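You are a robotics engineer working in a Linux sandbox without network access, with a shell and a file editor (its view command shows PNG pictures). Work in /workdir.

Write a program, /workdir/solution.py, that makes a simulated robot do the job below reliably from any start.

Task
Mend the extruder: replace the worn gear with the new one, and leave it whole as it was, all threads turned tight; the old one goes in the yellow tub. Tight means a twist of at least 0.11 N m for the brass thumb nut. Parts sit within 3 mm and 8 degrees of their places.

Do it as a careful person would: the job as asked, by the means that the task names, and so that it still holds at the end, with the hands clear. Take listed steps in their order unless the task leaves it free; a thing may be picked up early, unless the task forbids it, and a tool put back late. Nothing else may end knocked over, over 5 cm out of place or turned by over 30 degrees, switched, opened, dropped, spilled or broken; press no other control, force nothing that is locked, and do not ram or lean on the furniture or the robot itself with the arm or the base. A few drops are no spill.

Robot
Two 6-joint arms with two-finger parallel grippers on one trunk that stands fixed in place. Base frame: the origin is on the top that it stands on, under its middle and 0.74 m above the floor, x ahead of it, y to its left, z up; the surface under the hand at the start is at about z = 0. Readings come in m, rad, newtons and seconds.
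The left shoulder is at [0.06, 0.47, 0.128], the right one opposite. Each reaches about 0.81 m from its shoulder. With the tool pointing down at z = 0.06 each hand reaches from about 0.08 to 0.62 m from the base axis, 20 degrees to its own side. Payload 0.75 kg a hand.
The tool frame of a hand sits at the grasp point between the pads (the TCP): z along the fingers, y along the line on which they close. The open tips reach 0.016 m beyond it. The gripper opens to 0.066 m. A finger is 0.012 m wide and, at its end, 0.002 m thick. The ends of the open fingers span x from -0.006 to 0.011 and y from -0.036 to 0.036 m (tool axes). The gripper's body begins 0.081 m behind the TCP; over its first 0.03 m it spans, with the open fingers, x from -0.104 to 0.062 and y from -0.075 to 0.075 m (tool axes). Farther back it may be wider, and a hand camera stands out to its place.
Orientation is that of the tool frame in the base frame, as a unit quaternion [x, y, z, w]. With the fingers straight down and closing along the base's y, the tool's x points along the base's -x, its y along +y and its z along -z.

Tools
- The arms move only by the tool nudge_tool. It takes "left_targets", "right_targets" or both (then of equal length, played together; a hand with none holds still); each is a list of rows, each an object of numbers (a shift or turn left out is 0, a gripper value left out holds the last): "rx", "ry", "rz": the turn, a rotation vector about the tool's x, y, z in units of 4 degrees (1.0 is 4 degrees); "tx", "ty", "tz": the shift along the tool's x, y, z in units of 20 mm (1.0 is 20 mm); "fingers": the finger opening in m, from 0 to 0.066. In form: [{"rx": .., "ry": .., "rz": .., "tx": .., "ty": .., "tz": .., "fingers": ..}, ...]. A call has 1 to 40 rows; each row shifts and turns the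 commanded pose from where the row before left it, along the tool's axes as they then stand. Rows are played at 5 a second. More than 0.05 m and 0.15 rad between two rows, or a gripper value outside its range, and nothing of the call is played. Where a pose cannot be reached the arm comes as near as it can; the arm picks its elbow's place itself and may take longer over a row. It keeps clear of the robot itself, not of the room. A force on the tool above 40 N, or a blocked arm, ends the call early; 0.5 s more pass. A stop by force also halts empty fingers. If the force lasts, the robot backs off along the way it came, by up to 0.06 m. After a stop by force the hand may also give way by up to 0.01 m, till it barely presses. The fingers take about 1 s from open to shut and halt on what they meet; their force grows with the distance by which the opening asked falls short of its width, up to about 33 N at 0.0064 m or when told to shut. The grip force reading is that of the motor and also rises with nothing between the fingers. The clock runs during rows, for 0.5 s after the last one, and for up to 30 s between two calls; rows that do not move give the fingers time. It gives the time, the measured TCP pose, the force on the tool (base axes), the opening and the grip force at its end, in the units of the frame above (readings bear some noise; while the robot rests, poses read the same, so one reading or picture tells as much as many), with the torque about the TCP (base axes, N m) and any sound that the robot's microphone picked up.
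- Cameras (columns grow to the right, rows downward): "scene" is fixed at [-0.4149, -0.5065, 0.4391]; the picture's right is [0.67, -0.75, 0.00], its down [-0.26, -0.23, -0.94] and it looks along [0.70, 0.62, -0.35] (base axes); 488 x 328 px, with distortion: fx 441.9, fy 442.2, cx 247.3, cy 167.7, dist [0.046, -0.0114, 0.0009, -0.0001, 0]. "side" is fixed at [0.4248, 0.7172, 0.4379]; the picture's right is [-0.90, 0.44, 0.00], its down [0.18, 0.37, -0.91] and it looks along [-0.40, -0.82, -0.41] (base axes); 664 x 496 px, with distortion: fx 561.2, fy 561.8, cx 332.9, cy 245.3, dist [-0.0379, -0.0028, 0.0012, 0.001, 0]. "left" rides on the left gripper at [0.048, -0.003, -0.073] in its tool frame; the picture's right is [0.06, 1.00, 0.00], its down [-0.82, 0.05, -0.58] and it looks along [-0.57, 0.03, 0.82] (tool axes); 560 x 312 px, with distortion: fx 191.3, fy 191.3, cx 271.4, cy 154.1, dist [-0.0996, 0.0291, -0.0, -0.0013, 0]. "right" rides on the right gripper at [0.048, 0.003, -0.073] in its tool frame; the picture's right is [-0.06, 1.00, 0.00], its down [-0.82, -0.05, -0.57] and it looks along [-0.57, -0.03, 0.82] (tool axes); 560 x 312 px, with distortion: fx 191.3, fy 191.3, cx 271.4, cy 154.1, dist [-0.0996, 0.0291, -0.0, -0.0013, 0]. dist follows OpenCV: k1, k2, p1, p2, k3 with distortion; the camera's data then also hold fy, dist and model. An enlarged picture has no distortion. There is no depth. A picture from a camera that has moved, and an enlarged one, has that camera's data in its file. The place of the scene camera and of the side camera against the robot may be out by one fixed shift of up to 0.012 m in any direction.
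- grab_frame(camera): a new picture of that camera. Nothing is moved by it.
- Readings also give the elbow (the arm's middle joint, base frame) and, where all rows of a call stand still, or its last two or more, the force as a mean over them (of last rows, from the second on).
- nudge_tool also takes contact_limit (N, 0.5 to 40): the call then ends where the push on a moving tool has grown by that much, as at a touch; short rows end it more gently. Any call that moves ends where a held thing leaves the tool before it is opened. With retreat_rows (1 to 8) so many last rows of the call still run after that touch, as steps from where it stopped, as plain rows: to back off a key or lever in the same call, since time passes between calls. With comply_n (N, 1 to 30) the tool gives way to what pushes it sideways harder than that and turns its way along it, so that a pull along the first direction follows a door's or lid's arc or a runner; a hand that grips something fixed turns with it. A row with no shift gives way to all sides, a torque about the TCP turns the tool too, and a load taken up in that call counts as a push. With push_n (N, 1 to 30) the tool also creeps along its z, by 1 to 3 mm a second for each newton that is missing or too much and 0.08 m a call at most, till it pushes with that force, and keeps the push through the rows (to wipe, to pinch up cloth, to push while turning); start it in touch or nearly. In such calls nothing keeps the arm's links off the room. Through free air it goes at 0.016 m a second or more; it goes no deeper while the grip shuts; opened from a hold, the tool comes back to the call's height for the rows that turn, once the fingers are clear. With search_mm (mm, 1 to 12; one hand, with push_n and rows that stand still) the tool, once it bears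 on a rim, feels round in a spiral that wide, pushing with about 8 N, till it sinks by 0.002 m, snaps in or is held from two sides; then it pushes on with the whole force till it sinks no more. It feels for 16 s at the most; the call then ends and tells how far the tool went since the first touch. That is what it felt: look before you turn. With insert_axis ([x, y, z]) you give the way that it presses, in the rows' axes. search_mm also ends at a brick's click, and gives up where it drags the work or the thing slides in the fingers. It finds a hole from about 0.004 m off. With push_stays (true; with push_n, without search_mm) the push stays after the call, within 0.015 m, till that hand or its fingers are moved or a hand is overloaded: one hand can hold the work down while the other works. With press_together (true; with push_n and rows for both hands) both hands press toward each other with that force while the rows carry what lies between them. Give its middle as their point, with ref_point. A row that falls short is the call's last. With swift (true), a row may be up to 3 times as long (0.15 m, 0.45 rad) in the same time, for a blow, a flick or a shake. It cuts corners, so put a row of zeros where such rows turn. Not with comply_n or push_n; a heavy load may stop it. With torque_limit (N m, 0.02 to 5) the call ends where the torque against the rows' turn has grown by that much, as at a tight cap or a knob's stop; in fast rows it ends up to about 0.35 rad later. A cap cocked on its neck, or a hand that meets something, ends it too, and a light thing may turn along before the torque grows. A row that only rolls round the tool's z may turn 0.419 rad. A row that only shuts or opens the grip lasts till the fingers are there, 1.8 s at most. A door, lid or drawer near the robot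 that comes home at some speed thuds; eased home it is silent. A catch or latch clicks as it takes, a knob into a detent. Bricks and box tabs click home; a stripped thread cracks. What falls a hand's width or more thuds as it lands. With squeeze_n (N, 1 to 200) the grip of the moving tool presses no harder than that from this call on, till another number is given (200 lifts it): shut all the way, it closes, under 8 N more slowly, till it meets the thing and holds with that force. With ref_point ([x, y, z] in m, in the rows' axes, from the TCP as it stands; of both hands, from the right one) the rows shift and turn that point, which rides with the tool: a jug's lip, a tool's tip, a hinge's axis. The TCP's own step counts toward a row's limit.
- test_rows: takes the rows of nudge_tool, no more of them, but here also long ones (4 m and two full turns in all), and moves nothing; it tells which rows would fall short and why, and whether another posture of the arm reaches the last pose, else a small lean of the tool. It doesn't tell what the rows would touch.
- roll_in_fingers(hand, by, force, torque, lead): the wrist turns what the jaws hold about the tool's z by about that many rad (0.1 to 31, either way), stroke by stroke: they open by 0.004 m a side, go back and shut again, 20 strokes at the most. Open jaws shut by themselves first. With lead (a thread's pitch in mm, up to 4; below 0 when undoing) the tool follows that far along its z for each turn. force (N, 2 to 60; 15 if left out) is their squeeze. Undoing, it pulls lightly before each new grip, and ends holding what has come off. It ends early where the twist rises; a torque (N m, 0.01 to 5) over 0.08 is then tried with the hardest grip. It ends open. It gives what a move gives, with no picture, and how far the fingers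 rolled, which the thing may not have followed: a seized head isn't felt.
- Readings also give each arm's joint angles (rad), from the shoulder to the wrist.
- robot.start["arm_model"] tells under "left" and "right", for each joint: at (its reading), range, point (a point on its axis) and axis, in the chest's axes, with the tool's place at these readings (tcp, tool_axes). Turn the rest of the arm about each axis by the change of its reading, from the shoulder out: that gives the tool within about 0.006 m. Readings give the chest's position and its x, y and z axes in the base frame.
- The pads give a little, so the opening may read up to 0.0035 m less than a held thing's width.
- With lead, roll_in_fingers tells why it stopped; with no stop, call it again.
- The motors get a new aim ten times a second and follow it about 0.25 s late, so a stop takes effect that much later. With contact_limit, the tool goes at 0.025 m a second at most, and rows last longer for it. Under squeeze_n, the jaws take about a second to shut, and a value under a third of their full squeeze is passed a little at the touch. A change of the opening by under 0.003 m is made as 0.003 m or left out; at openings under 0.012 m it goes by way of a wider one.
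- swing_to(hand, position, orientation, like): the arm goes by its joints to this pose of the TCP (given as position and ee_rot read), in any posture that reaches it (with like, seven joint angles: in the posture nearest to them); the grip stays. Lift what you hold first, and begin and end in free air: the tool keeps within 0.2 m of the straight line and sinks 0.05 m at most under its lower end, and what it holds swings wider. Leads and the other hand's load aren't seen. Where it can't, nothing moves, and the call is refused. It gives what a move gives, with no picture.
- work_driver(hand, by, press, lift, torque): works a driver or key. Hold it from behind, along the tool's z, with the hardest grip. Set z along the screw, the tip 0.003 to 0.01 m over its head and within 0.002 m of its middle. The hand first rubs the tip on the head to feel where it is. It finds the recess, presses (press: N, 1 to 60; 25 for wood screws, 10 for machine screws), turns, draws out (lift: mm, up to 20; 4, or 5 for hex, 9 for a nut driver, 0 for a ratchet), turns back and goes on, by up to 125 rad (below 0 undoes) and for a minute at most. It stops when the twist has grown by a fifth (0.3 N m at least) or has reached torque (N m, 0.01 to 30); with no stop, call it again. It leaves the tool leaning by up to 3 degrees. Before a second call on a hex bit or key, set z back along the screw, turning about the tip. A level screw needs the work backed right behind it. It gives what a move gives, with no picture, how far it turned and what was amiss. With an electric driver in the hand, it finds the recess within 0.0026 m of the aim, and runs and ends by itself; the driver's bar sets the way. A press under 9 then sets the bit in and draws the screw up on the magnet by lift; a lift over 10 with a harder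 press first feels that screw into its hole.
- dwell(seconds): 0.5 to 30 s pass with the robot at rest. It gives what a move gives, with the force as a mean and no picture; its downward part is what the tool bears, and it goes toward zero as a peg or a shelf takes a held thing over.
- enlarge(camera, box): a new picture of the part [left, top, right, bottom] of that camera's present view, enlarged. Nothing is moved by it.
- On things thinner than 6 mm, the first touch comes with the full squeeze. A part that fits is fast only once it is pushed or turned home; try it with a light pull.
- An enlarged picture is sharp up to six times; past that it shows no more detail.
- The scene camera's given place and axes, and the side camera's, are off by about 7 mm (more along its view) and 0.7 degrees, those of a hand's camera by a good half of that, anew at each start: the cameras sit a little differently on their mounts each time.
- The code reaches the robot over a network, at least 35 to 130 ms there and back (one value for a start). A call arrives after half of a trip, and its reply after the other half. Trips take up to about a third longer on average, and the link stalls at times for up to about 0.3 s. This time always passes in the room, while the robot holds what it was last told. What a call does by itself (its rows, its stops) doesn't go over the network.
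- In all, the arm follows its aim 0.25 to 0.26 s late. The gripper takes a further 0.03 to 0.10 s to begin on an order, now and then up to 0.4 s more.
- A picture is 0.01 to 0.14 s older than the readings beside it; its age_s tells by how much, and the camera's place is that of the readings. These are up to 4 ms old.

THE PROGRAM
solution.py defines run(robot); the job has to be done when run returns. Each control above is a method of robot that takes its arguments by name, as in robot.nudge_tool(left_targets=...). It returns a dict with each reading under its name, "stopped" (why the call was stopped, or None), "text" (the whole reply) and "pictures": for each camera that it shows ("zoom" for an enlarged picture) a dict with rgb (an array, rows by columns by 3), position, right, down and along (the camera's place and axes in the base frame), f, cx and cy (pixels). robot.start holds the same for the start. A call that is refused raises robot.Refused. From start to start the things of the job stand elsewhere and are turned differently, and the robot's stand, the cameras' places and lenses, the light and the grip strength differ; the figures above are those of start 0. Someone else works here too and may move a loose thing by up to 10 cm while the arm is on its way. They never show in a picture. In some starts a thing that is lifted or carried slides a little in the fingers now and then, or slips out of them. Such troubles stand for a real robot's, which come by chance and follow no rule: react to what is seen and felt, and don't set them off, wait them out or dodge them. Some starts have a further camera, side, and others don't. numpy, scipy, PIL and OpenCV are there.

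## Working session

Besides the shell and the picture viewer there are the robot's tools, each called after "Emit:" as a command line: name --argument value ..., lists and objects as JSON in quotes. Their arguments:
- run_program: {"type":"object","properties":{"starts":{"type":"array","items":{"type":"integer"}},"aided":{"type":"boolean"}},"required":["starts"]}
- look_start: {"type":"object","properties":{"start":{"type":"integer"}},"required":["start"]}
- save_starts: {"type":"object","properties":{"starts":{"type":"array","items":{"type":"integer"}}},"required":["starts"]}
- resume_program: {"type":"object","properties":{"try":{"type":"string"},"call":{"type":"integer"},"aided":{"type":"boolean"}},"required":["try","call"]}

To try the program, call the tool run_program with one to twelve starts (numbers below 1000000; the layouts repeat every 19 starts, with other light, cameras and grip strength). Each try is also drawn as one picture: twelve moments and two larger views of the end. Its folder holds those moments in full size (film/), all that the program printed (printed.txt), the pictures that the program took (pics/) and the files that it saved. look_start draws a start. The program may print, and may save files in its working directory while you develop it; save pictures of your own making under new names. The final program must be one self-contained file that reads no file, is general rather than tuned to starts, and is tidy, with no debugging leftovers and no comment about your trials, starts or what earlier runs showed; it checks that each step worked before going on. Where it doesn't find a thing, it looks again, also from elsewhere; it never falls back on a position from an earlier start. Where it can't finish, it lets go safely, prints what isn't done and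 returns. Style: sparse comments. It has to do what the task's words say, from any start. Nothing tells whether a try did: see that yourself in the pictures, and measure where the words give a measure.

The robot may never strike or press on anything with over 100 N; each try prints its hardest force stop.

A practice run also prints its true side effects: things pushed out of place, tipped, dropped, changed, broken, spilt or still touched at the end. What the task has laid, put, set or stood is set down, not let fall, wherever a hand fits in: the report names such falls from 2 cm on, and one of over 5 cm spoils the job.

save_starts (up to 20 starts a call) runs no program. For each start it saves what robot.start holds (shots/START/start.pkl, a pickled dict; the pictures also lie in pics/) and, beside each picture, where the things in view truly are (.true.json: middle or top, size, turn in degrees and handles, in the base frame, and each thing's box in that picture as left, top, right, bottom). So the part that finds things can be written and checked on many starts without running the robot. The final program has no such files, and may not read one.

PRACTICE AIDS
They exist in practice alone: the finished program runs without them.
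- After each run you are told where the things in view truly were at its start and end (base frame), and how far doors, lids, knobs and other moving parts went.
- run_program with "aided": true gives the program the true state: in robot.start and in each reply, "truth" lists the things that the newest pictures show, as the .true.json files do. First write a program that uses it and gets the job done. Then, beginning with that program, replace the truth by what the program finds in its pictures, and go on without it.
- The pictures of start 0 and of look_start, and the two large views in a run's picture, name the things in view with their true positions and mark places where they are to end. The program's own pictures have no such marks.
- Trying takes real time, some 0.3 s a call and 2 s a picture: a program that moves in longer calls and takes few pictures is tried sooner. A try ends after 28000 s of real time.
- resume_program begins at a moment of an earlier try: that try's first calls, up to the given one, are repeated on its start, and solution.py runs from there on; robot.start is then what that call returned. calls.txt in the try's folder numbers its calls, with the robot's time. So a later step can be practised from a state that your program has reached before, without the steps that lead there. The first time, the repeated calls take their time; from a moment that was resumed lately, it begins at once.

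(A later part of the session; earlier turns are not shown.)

```bash
cd /workdir && wc -l src/*.py && cat src/a_geom.py src/b_vision.py
```

```text
   85 src/a_geom.py
  257 src/b_vision.py
  111 src/c_models.py
  282 src/d_arm.py
   49 src/e_table.py
  540 src/f_job.py
 1324 total
"""Replaces the extruder's worn gear. Lengths are in mm, poses are 4 x 4 matrices."""
from functools import partial

import cv2
import numpy as np
from scipy.spatial.transform import Rotation

UP = np.array([0.0, 0.0, 1.0])


class Trouble(Exception):
    """A step could not be done."""


# ---------------------------------------------------------------- geometry

def pose(rot=np.eye(3), at=(0, 0, 0)):
    t = np.eye(4)
    t[:3, :3], t[:3, 3] = rot, at
    return t


def shift(x=0.0, y=0.0, z=0.0):
    return pose(at=(x, y, z))


def turn(degrees, axis=UP):
    return pose(Rotation.from_rotvec(np.radians(degrees) * np.asarray(axis, float)).as_matrix())


def inv(t):
    return pose(t[:3, :3].T, -t[:3, :3].T @ t[:3, 3])


def apply(t, points):
    return np.asarray(points, float) @ t[:3, :3].T + t[:3, 3]


def from_vec(v):
    return pose(cv2.Rodrigues(np.array(v[3:], float))[0], v[:3])


def to_vec(t):
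    return np.r_[t[:3, 3], Rotation.from_matrix(t[:3, :3]).as_rotvec()]


def unit(v):
    v = np.asarray(v, float)
    return v / (np.linalg.norm(v, axis=-1, keepdims=True) + 1e-12)


def wrap(degrees, period=360.0):
    return (degrees + period / 2) % period - period / 2


def yaw_of(t):
    return np.degrees(np.arctan2(-t[0, 1], t[1, 1]))


def tilt_of(t):
    return np.degrees(np.arccos(np.clip(t[2, 2], -1, 1)))


def upright(t):
    return shift(*t[:3, 3]) @ turn(yaw_of(t))


def nearest_turn(t, yaw, period):
    """Of the poses that look alike, one every period, the one nearest to that yaw."""
    off = yaw - yaw_of(t)
    return t @ turn(off - wrap(off, period) if period else off)


def apart(a, b):
    return np.linalg.norm(a[:2, 3] - b[:2, 3])


FLIP = turn(180, (0, 1, 0))


def downward(at, yaw):
    """The tool pointing down, its camera looking towards the heading yaw."""
    return shift(*at) @ turn(yaw) @ FLIP


# ---------------------------------------------------------------- edge fitting

# Colour weights under which the inner side of an edge is the brighter one.
GREEN, BLUE, RED, BRASS = (-1, 1, 0), (-1.5, 0, 1.5), (1.2, -1.2, 0), (0.55, 0, -1)
GOLD = (0.13, 0.9, -1.4)
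DARK, LIGHT, EITHER = (-0.25, -0.25, -0.25), (0.25, 0.25, 0.25), (0, 0, 0)
NEAR, FAR, GRAZING = 1, -1, 2


class View:
    """One picture and its lens."""

    def __init__(self, picture):
        self.rgb = picture["rgb"]
        self.smooth = cv2.GaussianBlur(self.rgb.astype(np.float32), (0, 0), 0.7)
        self.f = picture["f"]
        self.centre = np.array([picture["cx"], picture["cy"]])
        self.dist = picture.get("dist")
        axes = np.array([picture["right"], picture["down"], picture["along"]]).T
        self.pose = pose(Rotation.from_matrix(axes).as_matrix(), 1000 * np.array(picture["position"]))

    def project(self, points):
        x = points[..., :2] / np.maximum(points[..., 2:], 1e-3)
        if self.dist is not None:
            k1, k2, p1, p2 = self.dist[:4]
            a, b = x[..., :1], x[..., 1:]
            r2 = np.minimum(a * a + b * b, 4)
            x = x * (1 + k1 * r2 + k2 * r2 * r2) + np.concatenate(
                [2 * p1 * a * b + p2 * (r2 + 2 * a * a), p1 * (r2 + 2 * b * b) + 2 * p2 * a * b], -1)
        return np.clip(x * self.f + self.centre, -2e4, 2e4)

    def inside(self, pixels, margin=3):
        size = np.array(self.rgb.shape[1::-1])
        return ((pixels >= margin) & (pixels < size - 1 - margin)).all(-1)

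    def sample(self, pixels):
        m = pixels.astype(np.float32)
        return cv2.remap(self.smooth, m[..., 0], m[..., 1], cv2.INTER_LINEAR, borderMode=cv2.BORDER_REPLICATE)


def edge(points, outward, tangents, colour, facing=0):
    """Rows of point, tangent, outward direction, colour weights and facing.

    With a facing, a point counts only while its outward side is turned that way to the camera."""
    n = len(points)
    return np.c_[points, np.broadcast_to(tangents, (n, 3)), np.broadcast_to(outward, (n, 3)),
                 np.broadcast_to(colour, (n, 3)), np.full(n, facing)]


def line(a, b, outward, colour, count, facing=0):
    a, b = np.array(a, float), np.array(b, float)
    return edge(a + np.outer((np.arange(count) + 0.5) / count, b - a), outward, unit(b - a), colour, facing)


def rectangle(centre, half, colour, counts, cut=0.0, facing=0):
    (x, y, z), (w, h) = centre, half
    sides = []
    for s in (1, -1):
        sides.append(line((x - w + cut, y + s * h, z), (x + w - cut, y + s * h, z), (0, s, 0), colour, counts[0], facing))
        sides.append(line((x + s * w, y - h + cut, z), (x + s * w, y + h - cut, z), (s, 0, 0), colour, counts[1], facing))
    return np.vstack(sides)


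def ring(centre, radius, colour, count, facing=0):
    a = (np.arange(count) + 0.5) * 2 * np.pi / count
    out = np.c_[np.cos(a), np.sin(a), 0 * a]
    return edge(np.array(centre) + radius * out, out, np.cross(UP, out), colour, facing)


def block(centre, half, bottom, colour, counts, cut):
    """The outline of a block: its top edges, and its bottom edges where a side shows."""
    return np.vstack([rectangle(centre, half, colour, counts, cut, FAR),
                      rectangle((*centre[:2], bottom), half, colour, counts, cut, NEAR)])


def pillar(centre, radius, heights, colour):
    """The two sides of an upright cylinder's outline."""
    edges = np.vstack([ring((*centre, z), radius, colour, 16, GRAZING) for z in heights])
    edges[:, 3:6] = UP
    return edges


def negative(colour):
    return tuple(-c for c in colour)


def moved(edges, t):
    out = edges.copy()
    out[:, :3] = apply(t, edges[:, :3])
    out[:, 3:6], out[:, 6:9] = edges[:, 3:6] @ t[:3, :3].T, edges[:, 6:9] @ t[:3, :3].T
    return out


def behind(points, eye, boxes):
    """Which points the boxes (pose, low corner, high corner) hide from the eye."""
    hidden = np.zeros(len(points), bool)
    for t, low, high in boxes:
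        p = apply(inv(t), points)
        d = apply(inv(t), eye) - p
        d[np.abs(d) < 1e-9] = 1e-9
        a, b = (np.array(low) - p) / d, (np.array(high) - p) / d
        near, far = np.minimum(a, b).max(1), np.maximum(a, b).min(1)
        hidden |= (far > np.maximum(near, 0.003)) & (near < 1)
    return hidden


def faces(edges, towards):
    turned = (unit(towards[..., :2]) * edges[:, 6:8]).sum(-1)
    return np.where(edges[:, 12] == GRAZING, np.abs(turned) < 0.195, edges[:, 12] * turned >= 0)


def visible(view, t, edges, boxes=(), mask=None):
    points, eye = edges[:, :3], inv(t)[:3, 3]
    seen = apply(t, points)
    pixels = view.project(seen)
    ok = view.inside(pixels) & (seen[:, 2] > 5) & faces(edges, eye - points) & ~behind(points, eye, boxes)
    if mask is not None:
        u, v = pixels[ok].round().astype(int).T
        ok[ok] = mask[v, u] == 0
    return ok


def contrast(inner, outer, weights):
    step = inner - outer
    return np.where(weights.any(-1), (step * weights).sum(-1), 0.25 * np.abs(step).sum(-1))


def find_edges(view, t, edges, reach):
    """Searches across each edge point; gives the normals, the places found and their weights."""
    points = edges[:, :3]
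    pixels = view.project(apply(t, points))
    along = unit(view.project(apply(t, points + 0.1 * edges[:, 3:6])) - pixels)
    normal = along[:, ::-1] * (-1, 1)
    outward = view.project(apply(t, points + 0.1 * edges[:, 6:9])) - pixels
    normal *= np.where((normal * outward).sum(1) < 0, -1, 1)[:, None]
    steps = np.arange(-reach - 2, reach + 2.01, 0.5)
    across = pixels[:, None] + steps[None, :, None] * normal[:, None]
    colours = sum(view.sample(across + a * along[:, None]) for a in (-1.5, 0, 1.5)) / 3
    colours /= colours.max(2).mean(1)[:, None, None] + 20
    drop, steps = contrast(colours[:, :-4], colours[:, 4:], edges[:, None, 9:12]), steps[2:-2]
    peaks = np.where((drop[:, 1:-1] >= drop[:, :-2]) & (drop[:, 1:-1] >= drop[:, 2:]), drop[:, 1:-1], 0)
    i = 1 + (peaks * np.exp(-0.5 * (steps[1:-1] / reach) ** 2)).argmax(1)
    rows = np.arange(len(i))
    a, b, c = drop[rows, i - 1], drop[rows, i], drop[rows, i + 1]
    offset = steps[i] + 0.5 * np.clip(0.5 * (a - c) / np.minimum(a - 2 * b + c, -1e-6), -1, 1)
    strength = peaks[rows, i - 1]
    return normal, pixels + normal * offset[:, None], np.clip(strength / 0.12, 0, 1) * (strength > 0.03)


def pixel_jacobian(view, t, points, normal):
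    base = view.project(apply(t, points))
    slope = np.stack([((view.project(apply(t, points + 0.01 * e)) - base) * normal).sum(1) / 0.01
                      for e in np.eye(3)], 1)
    return base, np.c_[slope, np.cross(points, slope)]


class Fit:
    """Fits a model's pose in the camera to (view, edges, mask) sets that share that camera.

    The prior gives the spread of the guess, in mm and degrees about the model's origin;
    rough is how far a knurled outline departs from the model's."""

    def __init__(self, sets, guess, reaches, prior, boxes=(), rough=0.0, start=None):
        t = guess if start is None else start
        slack = rough * sets[0][0].f / guess[2, 3]
        stiffness = np.diag(1 / np.r_[prior[:3], np.radians(prior[3:])] ** 2)
        self.pose, self.share, self.count = guess, 0.0, 0
        for reach in reaches:
            found = []
            for view, edges, mask in sets:
                edges = edges[visible(view, t, edges, boxes, mask)]
                if len(edges):
                    found.append((view, edges, *find_edges(view, t, edges, reach + round(slack))))
            if not found:
                return
            for step in range(4):
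                scale = max(0.7, reach / 2 * 0.7 ** step) + 2 * slack
                matrix = stiffness * scale ** 2
                vector = -matrix @ to_vec(inv(guess) @ t)
                good = []
                for view, edges, normal, target, weight in found:
                    pixels, jacobian = pixel_jacobian(view, t, edges[:, :3], normal)
                    miss = ((target - pixels) * normal).sum(1)
                    w = weight / (1 + (miss / scale) ** 2) ** 2
                    matrix += jacobian.T @ (jacobian * w[:, None])
                    vector += jacobian.T @ (w * miss)
                    good.append((weight > 0) & (np.abs(miss) < 1.5 + slack))
                t = t @ from_vec(np.linalg.solve(matrix, vector))
        self.pose, self.found, self.good = t, found, np.concatenate(good)
        self.share, self.count = self.good.mean(), self.good.sum()


def grid_of(*axes):
    return np.stack(np.meshgrid(*axes, indexing="ij"), -1).reshape(-1, len(axes))


def spread(half, step):
    return np.arange(-half, half + step / 2, step)


def edge_scores(view, t, edges, shifts, gap, mask):
    """How well the edges lie on the picture under each of the shifts (model axes), from 0 to 1."""
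    scores = []
    for some in np.array_split(shifts, len(shifts) // 2000 + 1):
        points = edges[None, :, :3] + some[:, None]
        inner = view.project(apply(t, points - gap * edges[:, 6:9]))
        outer = view.project(apply(t, points + gap * edges[:, 6:9]))
        a, b = view.sample(inner), view.sample(outer)
        score = np.clip(4 * contrast(a, b, edges[:, 9:12]) / ((a.max(2) + b.max(2)) / 2 + 20), -0.4, 1)
        due = faces(edges, inv(t)[:3, 3] - points)
        seen = due & view.inside(inner) & view.inside(outer)
        if mask is not None:
            middle = ((inner + outer) / 2).astype(np.float32)
            seen &= cv2.remap(mask, middle[..., 0], middle[..., 1], cv2.INTER_NEAREST) == 0
        scores.append((score * seen).sum(1) / np.maximum(due.sum(1), 1))
    return np.concatenate(scores)


def search(view, guess, edges, radius, step, yaws, count=1):
    """The likeliest poses within the radius of the guess, as (score, pose), the best first."""
    edges = edges[::len(edges) // 160 + 1]
    apart = max(25, np.abs(edges[:, :2]).max())
    shifts = grid_of(spread(radius, step), spread(radius, step), [0])
    scores = np.array([edge_scores(view, inv(view.pose) @ guess, moved(edges, turn(yaw)), shifts, 0.75 * step, view.mask)
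                       for yaw in yaws])
    best, found = scores.max(0), []
    for _ in range(count):
        i = best.argmax()
        found.append((best[i], guess @ shift(*shifts[i]) @ turn(yaws[scores[:, i].argmax()])))
        best[np.linalg.norm(shifts - shifts[i], axis=1) < apart] = -1
    return found


def fit_near(view, model, guess, doubt, hiding=()):
    """The share of the model's edges that the picture shows, and the pose near the guess that gives it.

    The doubt is that of the guess: across, up, tilt and yaw. Hiding lists boxes in the room that stand before it."""
    across, up, tilt, yaw = doubt
    boxes = model.boxes + [(inv(guess) @ t, low, high) for t, low, high in hiding]
    outline = model.outline[~behind(model.outline[:, :3], (inv(guess) @ view.pose)[:3, 3], boxes)]
    if len(outline) < 10:
        return 0.0, guess
    step = np.clip(across / 8, 0.75, model.step)
    yaws = spread(min(yaw, model.period / 2), 4) if model.period and yaw >= 4 else [0]
    t = inv(view.pose) @ search(view, guess, outline, across, step, yaws)[0][1]
    prior = (across, across, up, tilt, tilt, yaw if model.period else 0.01)
    reach = np.clip((step + 0.3 * up + 0.01 * tilt * model.height) * view.f / t[2, 3], 5, 16)
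    fit = Fit([(view, model.outline, view.mask)], t, np.round(np.geomspace(reach, 4, 4)), prior, boxes, model.rough)
    fit = Fit([(view, model.edges, view.mask)], t, (4, 3, 3), prior, boxes, model.rough, fit.pose)
    return fit.share * (fit.count > model.least), view.pose @ fit.pose


def match(view, model, guess, doubt, hiding=(), heights=(0,)):
    """The model's pose in the picture, or None; the guess is tried at each of the heights above it."""
    fits = [fit_near(view, model, shift(z=z) @ guess, doubt, hiding) for z in heights]
    share, seen = fits[np.argmax([share - 0.012 * abs(z) for (share, _), z in zip(fits, heights)])]
    return seen if share > 0.65 else None
```

```bash
cd /workdir && cat src/c_models.py src/d_arm.py
```

```text
# ---------------------------------------------------------------- shapes

def finger_edges(width):
    edges = []
    for s in (1, -1):
        y = s * width / 2
        edges += [line((7.25, y, 16.1), (-0.75, y - 0.14 * s, 15.9), (0, -s, 0), DARK, 6),
                  line((8.7, y + 2.94 * s, 13.55), (14.35, y + 15.2 * s, -14.45), (1, 0, 1), DARK, 14),
                  line((-2.43, y + 0.1 * s, 13.55), (-18.4, y + 4.62 * s, -30.45), (0, -s, 0), DARK, 14)]
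    return np.vstack(edges)


FINGER_PIECES = [
    [(8.6, -0.4, 16.5), (8.6, 2.4, 16.5), (-2, -0.6, 16.5), (20, 27, -40), (-31, 7.6, -66), (20, 30, -66)],
    [(20, 4, -30), (20, 70, -30), (30, 3, -43), (30, 70, -43), (20, 4, -66), (20, 70, -66)]]


def hull_mask(view, point_sets):
    mask = np.zeros(view.rgb.shape[:2], np.uint8)
    for points in point_sets:
        cv2.fillConvexPoly(mask, cv2.convexHull(view.project(points).round().astype(np.int32)), 1)
    return cv2.dilate(mask, np.ones((7, 7), np.uint8))


def finger_outline(width):
    return [(np.array(piece) + (0, width / 2, 0)) * (1, s, 1) for piece in FINGER_PIECES for s in (1, -1)]


def joined(*edges):
    return np.vstack(edges)


def wall_line(half, z, colour, count):
    """A level line round an upright square block; the colour is that below it."""
    edges = rectangle((0, 0, z), (half, half), colour, (count, count), 6, NEAR)
    edges[:, 6:9] = 0.05 * edges[:, 6:9] + UP
    return edges


STUDS = [(15.5, 15.5), (-15.5, -15.5)]
HOLES = STUDS + [(15.5, -15.5), (-15.5, 15.5)]
STUD_TOP, SHAFT_TOP = 106.0, 66.0


class Model:
    """What a thing looks like. Its origin is in the middle of its underside.

    The outline serves for searching, in steps of at most `step`; it repeats every `period` degrees (0: round)."""

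    def __init__(self, name, half, height, period, step, outline, details=(), boxes=(), rough=0.0, least=25):
        self.name, self.half, self.height, self.period, self.step = name, half, height, period, step
        self.outline, self.edges = outline, joined(outline, *details)
        self.boxes, self.rough, self.least = list(boxes), rough, least

    def corners(self, margin=0.0):
        side = self.half + margin
        return grid_of((-side, side), (-side, side), (0, self.height))


SINK = Model("heat sink", 21, 12, 180, 1.25, joined(
    *[ring((*h, 10.9), 4.52, LIGHT, 12) for h in HOLES], *[ring((*h, 10.8), 2.43, DARK, 12) for h in HOLES],
    *[rectangle((0, 4.87 * i, 11.35), (21.05 if abs(i) < 2 else 10.06, 0.93), LIGHT, (5, 1), 0.75)
      for i in range(-4, 5)]), least=70)
FAN = Model("fan", 21, 10, 90, 4, joined(block((0, 0, 9.05), (20.91, 20.91), -0.3, DARK, (16, 16), 4),
                                         ring((0, 0, 8.9), 8.07, LIGHT, 24)),
            [ring((0, 0, 8.9), 2.29, BLUE, 12)], least=45)
GUARD = Model("guard", 21, 6, 180, 4, block((0, 0, 5.47), (20.85, 20.85), 0.15, GREEN, (16, 16), 4),
              [rectangle((0, 4.98 * i, 6), ((16.8, 15.8, 10.8, 8.8)[abs(i)], 1.41), negative(GREEN), (6, 1), 1)
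               for i in range(-3, 4)], least=60)
NUT = Model("thumb nut", 10, 13, 0, 3, joined(ring((0, 0, 12.3), 9.6, BRASS, 96, FAR),
                                              ring((0, 0, 4.2), 9.6, BRASS, 96, NEAR)), rough=0.4, least=40)
WORN = Model("worn gear", 6, 16, 0, 3, joined(ring((0, 0, 15), 6.17, BLUE, 64, FAR),
                                              ring((0, 0, 5.7), 6.17, BLUE, 64, NEAR),
                                              pillar((0, 0), 6.17, (7, 9, 11, 13), BLUE)))
NEW = Model("new gear", 6, 16, 0, 3, joined(ring((0, 0, 16), 5.7, GOLD, 96, FAR),
                                            ring((0, 0, 0.2), 6.05, GOLD, 48, NEAR),
                                            ring((0, 0, 5.4), 6.05, LIGHT, 32, NEAR),
                                            ring((0, 0, 15.55), 2.8, DARK, 32, FAR),
                                            pillar((0, 0), 6.05, np.arange(1, 16, 2), GOLD)), rough=0.3, least=40)
TUB = Model("yellow tub", 60, 30, 90, 7, block((0, 0, 29), (60, 60), 2, BRASS, (24, 24), 12), rough=1.0, least=35)
DISH = Model("dish", 60, 12, 90, 7, rectangle((0, 0, 11), (60, 60), negative(BRASS), (16, 16), 12), rough=1.0, least=35)

CLAMPS = (26.42, -26.42)
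STAND_OUTLINE = joined(rectangle((0, 0, 9.1), (65.38, 50.32), BLUE, (30, 24), 4, FAR),
                       *[block((x, 0, 28.6), (4.57, 13.87), 10, RED, (4, 12), 1.5) for x in CLAMPS])
STAND_DETAILS = joined(*[ring((x, 0, 31.1), 0.95, DARK, 6) for x in CLAMPS],
                       rectangle((0, 0, 48.8), (21.03, 21.03), negative(BLUE), (12, 12), 5, FAR),
                       wall_line(21.03, 41.3, DARK, 12))
POST_DETAILS = joined(*[ring((*s, 69.3), 5.4, EITHER, 16, FAR) for s in STUDS],
                      *[pillar(s, 5.4, (60, 63, 66, 69), EITHER) for s in STUDS])
STUD_DETAILS = joined(*[pillar(s, 1.74, np.arange(74, 93, 2), EITHER) for s in STUDS])


def stand_model(mounted):
    """The stand with the motor and these (model, pose) pairs on it."""
    outline, details = [STAND_OUTLINE], [STAND_DETAILS, STUD_DETAILS]
    boxes = [(np.eye(4), (-20.3, -20.3, 10), (20.3, 20.3, 48.3))]
    boxes += [(shift(*s), (-1.1, -1.1, 70), (1.1, 1.1, STUD_TOP)) for s in STUDS]
    plates = [(model, t) for model, t in mounted if model.period]
    for model, t in plates[-1:] + [m for m in mounted if m[0] is NUT]:
        edges = moved(model.edges[::3 if model is NUT else 1], t)
        first = len(model.outline) if model in (FAN, GUARD) else 0
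        outline.append(edges[:first])
        details.append(edges[first:])
        boxes.append((t, (-6.7, -6.7, 4.5), (6.7, 6.7, 12)) if model is NUT else
                     (t, (-20.3, -20.3, 70 - t[2, 3]), (20.3, 20.3, model.height - 1.4)))
    if not plates:
        details.append(POST_DETAILS)
    return Model("extruder", 66, 111, 180, 7, joined(*outline), details, boxes, least=60)


# ---------------------------------------------------------------- arms

JOINTS = [0, 1, 3, 4, 5, 6]
OPEN = 66.0


class Chain:
    """An arm's kinematics."""

    def __init__(self, start, side):
        model = start["arm_model"][side]
        chest = pose(np.array(start["chest axes"]).T, 1000 * np.array(start["chest position"]))
        self.zero = np.array(model["at"])[JOINTS]
        self.limits = np.array(model["range"])[JOINTS] + np.outer((1, 1, 1, 1, 1, 0), (0.08, -0.08))
        self.points = apply(chest, 1000 * np.array(model["point"])[JOINTS])
        self.axes = unit(np.array(model["axis"])[JOINTS] @ chest[:3, :3].T)
        self.tool = chest @ pose(np.array(model["tool_axes"]).T, 1000 * np.array(model["tcp"]))
        self.tool[:3, :3] = Rotation.from_matrix(self.tool[:3, :3]).as_matrix()

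    def forward(self, q):
        """The tool's pose and Jacobian."""
        t, axes, points = np.eye(4), [], []
        for point, axis, angle in zip(self.points, self.axes, q - self.zero):
            axes.append(t[:3, :3] @ axis)
            points.append(apply(t, point))
            rot = cv2.Rodrigues(axis * angle)[0]
            t = t @ pose(rot, point - rot @ point)
        t = t @ self.tool
        return t, np.vstack([np.cross(axes, t[:3, 3] - np.array(points)).T, np.transpose(axes)])

    def displace(self, by):
        self.points += by
        self.tool[:3, 3] += by

    def solve(self, target, q):
        """The joint angles near q that give the pose, or None."""
        for _ in range(30):
            t, jacobian = self.forward(q)
            miss = np.r_[target[:3, 3] - t[:3, 3], cv2.Rodrigues(target[:3, :3] @ t[:3, :3].T)[0].ravel()]
            step = np.linalg.lstsq(jacobian, miss, rcond=None)[0]
            q = q + step * min(1, 0.4 / (np.abs(step).max() + 1e-12))
            if np.abs(step).max() < 1e-4:
                return q
        return None


class Arm:
    """One arm. Poses are true ones as far as known; `bias` is what the joint readings lack."""

    def __init__(self, robot, side):
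        self.robot, self.side, self.sign = robot, side, 1 if side == "left" else -1
        self.nominal, self.chain = Chain(robot.start, side), Chain(robot.start, side)
        self.bias = np.zeros(6)
        self.doubt = np.diag([0.008, 0.012, 0.012, 0.04, 0.025, 0.04, 5, 100, 100, 1.0]) ** 2
        self.anchor = None
        self.load = self.held = None
        self.roll_sign = np.sign(self.chain.axes[5] @ self.chain.tool[:3, 2])
        self.sag = np.array([0, -18, -11, 0, 1.5, 0]) / 1000
        self.friction = np.array([5.5, 12, 10.5, 3.5, 2.5, 6]) / 1000
        self.read(robot.start)
        self.lens = View(robot.start["pictures"][side])
        self.eye = inv(self.tool) @ self.lens.pose
        self.swing_joints(self.q)

    def read(self, reply):
        self.reply = reply
        value = lambda name: np.array(reply[f"{self.side}_{name}"])
        read = pose(Rotation.from_quat(value("ee_rot")).as_matrix(), 1000 * value("position"))
        q = self.nominal.solve(read, value("joint angles")[JOINTS])
        self.q = value("joint angles")[JOINTS] if q is None else q
        self.width, self.force = 1000 * float(value("width")), value("force")
        self.twist = value("wrist_torque") @ read[:3, 2]

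    @property
    def tool(self):
        return self.chain.forward(self.q + self.bias)[0]

    @property
    def roll(self):
        return self.roll_sign * np.degrees(self.q[5])

    def distance_to(self, point):
        return np.linalg.norm(point[:2] - self.chain.points[0, :2])

    def heading_to(self, point):
        x, y = point[:2] - self.chain.points[0, :2]
        return np.degrees(np.arctan2(y, x))

    def works_at(self, t):
        """Whether the hand can work there, pointing down, from the table to the travelling height."""
        return 170 < self.distance_to(t[:3, 3]) < 548

    def reaches(self, target):
        try:
            self.joints_for(target)
        except Trouble:
            return False
        return np.hypot(self.distance_to(target[:3, 3]), target[2, 3] + 72) < 598

    def load_boxes(self):
        if self.load is None:
            return []
        corners = self.load.model.corners(1.5)
        return [(self.tool @ self.held, corners.min(0) - UP, corners.max(0) + UP)]

    def joints_for(self, target, near=None):
        q = self.chain.solve(target, (self.q if near is None else near) + self.bias)
        if q is not None and near is None:
            q[5] = wrap(q[5], 2 * np.pi)
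        if q is None or (q < self.chain.limits[:, 0]).any() or (q > self.chain.limits[:, 1]).any():
            raise Trouble(f"the {self.side} hand can't reach {target[:3, 3].round()}")
        return q - self.bias

    def swing_joints(self, q):
        self.command = q + self.sag
        self.aim = self.nominal.forward(self.command)[0]
        like = np.insert(q, 2, 0).tolist()
        self.read(self.robot.swing_to(hand=self.side, position=(self.aim[:3, 3] / 1000).tolist(), like=like,
                                      orientation=Rotation.from_matrix(self.aim[:3, :3]).as_quat().tolist()))

    def rows(self, commands):
        """The rows that lead through these joint commands."""
        rows = []
        for command in commands:
            way = to_vec(inv(self.aim) @ self.nominal.forward(command)[0])
            count = int(max(np.linalg.norm(way[:3]) / 45, np.linalg.norm(way[3:]) / 0.135)) + 1
            for self.command in np.linspace(self.command, command, count + 1)[1:]:
                aim = self.nominal.forward(self.command)[0]
                step = to_vec(inv(self.aim) @ aim) / np.r_[[20] * 3, [np.radians(4)] * 3]
                rows.append(dict(zip(("tx", "ty", "tz", "rx", "ry", "rz"), step.tolist())))
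                self.aim = aim
        return rows

    def roll_rows(self, degrees, step=23.5):
        count = int(abs(degrees) / step) + 1
        self.aim = self.aim @ turn(degrees)
        self.command = self.nominal.solve(self.aim, self.command + self.roll_sign * np.radians(degrees) * np.eye(6)[5])
        return [{"rz": degrees / 4 / count}] * count

    def rest_rows(self):
        """Takes the push off the joints, which would else creep on."""
        return self.rows([self.q + self.sag])

    def unwind(self, target):
        """Rolls the wrist first where the way to the target could else lead past its stop."""
        by = self.roll_sign * np.degrees(self.joints_for(target)[5] - self.q[5])
        if abs(by) > 80 or abs(self.roll) > 125:
            self.send(self.rest_rows() + self.roll_rows(by))

    def send(self, rows, **options):
        """Plays the rows; tells whether all of them were played."""
        for first in range(0, len(rows), 40):
            self.read(self.robot.nudge_tool(**{f"{self.side}_targets": rows[first:first + 40]}, **options))
            stopped = self.reply["stopped"]
            if stopped:
                self.swing_joints(self.q)
            if self.load and (self.width < self.load.width - 4 or "left the tool" in str(stopped)):
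                part, self.load = self.load, None
                part.place, part.lost = upright(self.tool @ self.held), True
                raise Trouble(f"the {part.name} has slipped out of the fingers")
            if stopped:
                return False
        return True

    def play(self, commands, **options):
        return self.send(self.rows(commands), **options)

    def learn(self, heading, gain=0.4):
        """Updates how far the joints that have just moved trail their commands."""
        miss = (self.command - self.q - self.sag - heading * self.friction) * np.abs(heading)
        miss *= gain * min(1, 0.015 / (np.abs(miss).max() + 1e-9))
        share = np.array([0.4, 0.85, 0.85, 0.4, 0.85, 0.4])
        self.sag = self.sag + share * miss
        self.friction = np.clip(self.friction + (1 - share) * miss * heading, 0.001, 0.02)

    def move(self, *targets, step=25.0, free=True, **options):
        """Straight lines through the targets, with each joint's command led by its friction."""
        t, q, commands = self.tool, self.q, []
        for target in targets:
            twist = Rotation.from_matrix(target[:3, :3] @ t[:3, :3].T).as_rotvec()
            way = target[:3, 3] - t[:3, 3]
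            count = int(max(np.linalg.norm(way) / step, np.linalg.norm(twist) / 0.1)) + 1
            path = [q]
            for share in np.arange(1, count + 1) / count:
                between = pose(cv2.Rodrigues(share * twist)[0] @ t[:3, :3], t[:3, 3] + share * way)
                path.append(self.joints_for(between, path[-1]))
            for i in range(1, count + 1):
                trend = path[i] - path[max(i - 3, 0)] if step > 10 else path[-1] - path[0]
                heading = np.sign(trend) * (np.abs(trend) > 0.002)
                commands.append(path[i] + self.sag + heading * self.friction)
            t, q = target, path[-1]
        done = self.play(commands, **options)
        if done and free:
            self.learn(heading * (np.abs(trend) > 0.008))
        return done

    def settle(self, target, across, up=2.0):
        """Comes to the pose from above, again and again until it is met; tells whether it was."""
        goal = self.joints_for(target)
        heading = np.sign(goal - self.joints_for(shift(z=10) @ target, goal))
        heading[[0, 3, 5]] = 1
        back = heading * (2 * self.friction + (0.004, 0.011, 0.013, 0.008, 0.01, 0.008))
        for attempt in range(24):
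            command = goal + self.sag + heading * self.friction
            self.play([command - back, command - back, command - back / 2, command])
            self.learn(heading, max(1 / (attempt + 2.5), 0.2))
            miss = apply(inv(target) @ self.tool, (0, 0, 18)) - (0, 0, 18)
            if max(np.hypot(*miss[:2]) / across, abs(miss[2]) / up) < 1 + attempt / 24:
                return True
        return False

    def descend(self, target):
        """Straight down to the pose, and again until the height is right."""
        self.move(target, step=4)
        for _ in range(6):
            high = self.tool[2, 3] - target[2, 3]
            if abs(high) < 0.7:
                break
            self.move(shift(z=6) @ target, step=6, free=False)
            self.move(shift(z=-0.4 * np.clip(high, -3, 3)) @ target, step=2, free=False)

    def fingers(self, width, **options):
        for _ in range(3):
            if self.send(self.rest_rows() + [{"fingers": width / 1000}], **options):
                break

    def picture(self, box=None):
        box = (0, 0, *self.lens.rgb.shape[1::-1]) if box is None else box
        view = View(self.robot.enlarge(camera=self.side, box=[int(b) for b in box])["pictures"]["zoom"])
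        view.pose = self.tool @ self.eye
        view.mask = hull_mask(view, [apply(inv(self.eye), p) for p in finger_outline(self.width)])
        return view

    def look(self, points):
        """An enlarged picture that takes in the points."""
        size = np.array(self.lens.rgb.shape[1::-1])
        pixels = np.clip(self.lens.project(apply(inv(self.tool @ self.eye), points)), 0, size)
        half = size * np.clip(0.55 * (np.ptp(pixels, axis=0) / size).max(), 0.085, 0.5)
        centre = np.clip((pixels.min(0) + pixels.max(0)) / 2, half, size - half)
        return self.picture(np.r_[centre - half, centre + half])

    def level(self, seen):
        """Refines the joints' bias from a sight of the stand, which is upright and on the table."""
        tool, jacobian = self.chain.forward(self.q + self.bias)
        middle = apply(seen, (0, 0, 60))
        here = np.r_[middle[:2], np.radians(yaw_of(seen))]
        if self.anchor is None or np.abs((here - self.anchor) / (12, 12, 0.06)).max() > 1:
            self.anchor, self.doubt[7:], self.doubt[:, 7:] = here, 0, 0
            self.doubt[7:, 7:] = np.diag([100, 100, 1.0]) ** 2
        self.doubt[7:, 7:] += np.diag([0.3, 0.3, 0.003]) ** 2
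        slope = np.zeros((6, 10))
        slope[:3, :6] = jacobian[:3] + np.cross(jacobian[3:].T, middle - tool[:3, 3]).T
        slope[3:, :6], slope[2, 6], slope[[0, 1, 5], [7, 8, 9]] = jacobian[3:], 1, -1
        miss = np.r_[self.anchor[:2] - here[:2], 60 - middle[2], np.cross(seen[:3, 2], UP)[:2], self.anchor[2] - here[2]]
        noise = np.diag([1.5, 1.5, 1.3, 0.006, 0.006, 0.004]) ** 2
        gain = self.doubt @ slope.T @ np.linalg.inv(slope @ self.doubt @ slope.T + noise)
        change = gain @ miss
        self.doubt = self.doubt - gain @ slope @ self.doubt
        self.bias, self.anchor = self.bias + change[:6], self.anchor + change[7:]
        self.chain.displace(change[6] * UP)
        return self.tool @ inv(tool) @ seen

    def rebase(self, by):
        """Shifts this arm's idea of the room, so that it agrees with the other's."""
        self.chain.displace(np.r_[by, 0])
        self.anchor[:2] += by
        return shift(*by)

    def calibrate(self):
        """Finds the camera's true place from the fingertips at two openings."""
        sets = []
        for width, box in ((26, (205, 85, 345, 163)), (OPEN, (165, 75, 385, 198))):
            self.fingers(width)
            sets.append((self.picture(box), finger_edges(self.width), None))
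        guess = inv(self.eye)
        shifts = grid_of(*[spread(11, 1)] * 3)
        offset = shifts[edge_scores(sets[1][0], guess, sets[1][1], shifts, 1.0, None).argmax()]
        fit = Fit(sets, guess @ shift(*offset), (8, 5, 3, 3), (9, 9, 9, 0.4, 0.4, 0.4))
        self.eye = inv(fit.pose)
        return fit
```

```bash
cd /workdir && cat src/e_table.py
```

```text
# ---------------------------------------------------------------- free places

class Table:
    """A map of where the table top is bare, and of the low things on it."""

    CORNER, CELL, SHAPE = np.array([-200.0, -600.0]), 5.0, (160, 240)

    def __init__(self):
        cells = self.CORNER + self.CELL * grid_of(*map(np.arange, self.SHAPE))
        self.points = np.c_[cells, np.zeros(len(cells))].reshape(*self.SHAPE, 3)
        self.bare = np.zeros(self.SHAPE, bool)
        self.low = np.zeros(self.SHAPE, bool)

    def add_view(self, view):
        tone = np.log(cv2.GaussianBlur(view.smooth, (0, 0), 1.0) + 4)
        tone[..., :2] -= tone[..., 2:]
        seen = apply(inv(view.pose), self.points)
        pixels = view.project(seen)
        ok = view.inside(pixels) & (seen[..., 2] > 0)
        u, v = pixels[ok].round().astype(int).T
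        clear = view.mask[v, u] == 0
        ok[ok], tone = clear, tone[v, u][clear]
        usual = tone[np.linalg.norm(self.points[ok][:, :2] - view.pose[:2, 3], axis=1) < 300]
        red, green, light = (tone - np.median(usual[usual[:, 0] > np.percentile(usual[:, 0], 40)], axis=0)).T
        self.bare[ok] |= (red > -0.1) & (red < 0.25) & (np.abs(green - 0.65 * red) < 0.07) & (light > -0.7)

    def box(self, t, half):
        return (np.abs(apply(inv(t), self.points)[..., :2]) < half).all(-1)

    def disc(self, t, radius):
        return np.linalg.norm(self.points[..., :2] - t[:2, 3], axis=-1) < radius

    def tall(self):
        """Whatever is neither bare table nor known to be low, and the robot's trunk."""
        unknown = cv2.morphologyEx(np.uint8(~self.bare & ~self.low), cv2.MORPH_OPEN, np.ones((3, 3), np.uint8))
        return (unknown > 0) | self.disc(np.eye(4), 52)

    def gaps(self, blocked, points):
        """How far the points are from the blocked cells; below 0 among them."""
        outside, inside = [cv2.distanceTransform(np.uint8(cells), cv2.DIST_L2, 5) for cells in (~blocked, blocked)]
        index = ((points[..., :2] - self.CORNER) / self.CELL).round().astype(int).clip(0, np.array(self.SHAPE) - 1)
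        return self.CELL * (outside - inside)[index[..., 0], index[..., 1]]

    def clearance(self, blocked, places, low, high):
        """The least gap round a rectangle with these corners, laid at each of the places."""
        points = grid_of(*[np.linspace(a, b, 9) for a, b in zip(low, high)], [0], [1])
        return self.gaps(blocked, points @ np.transpose(places, (0, 2, 1))).min(1)
```

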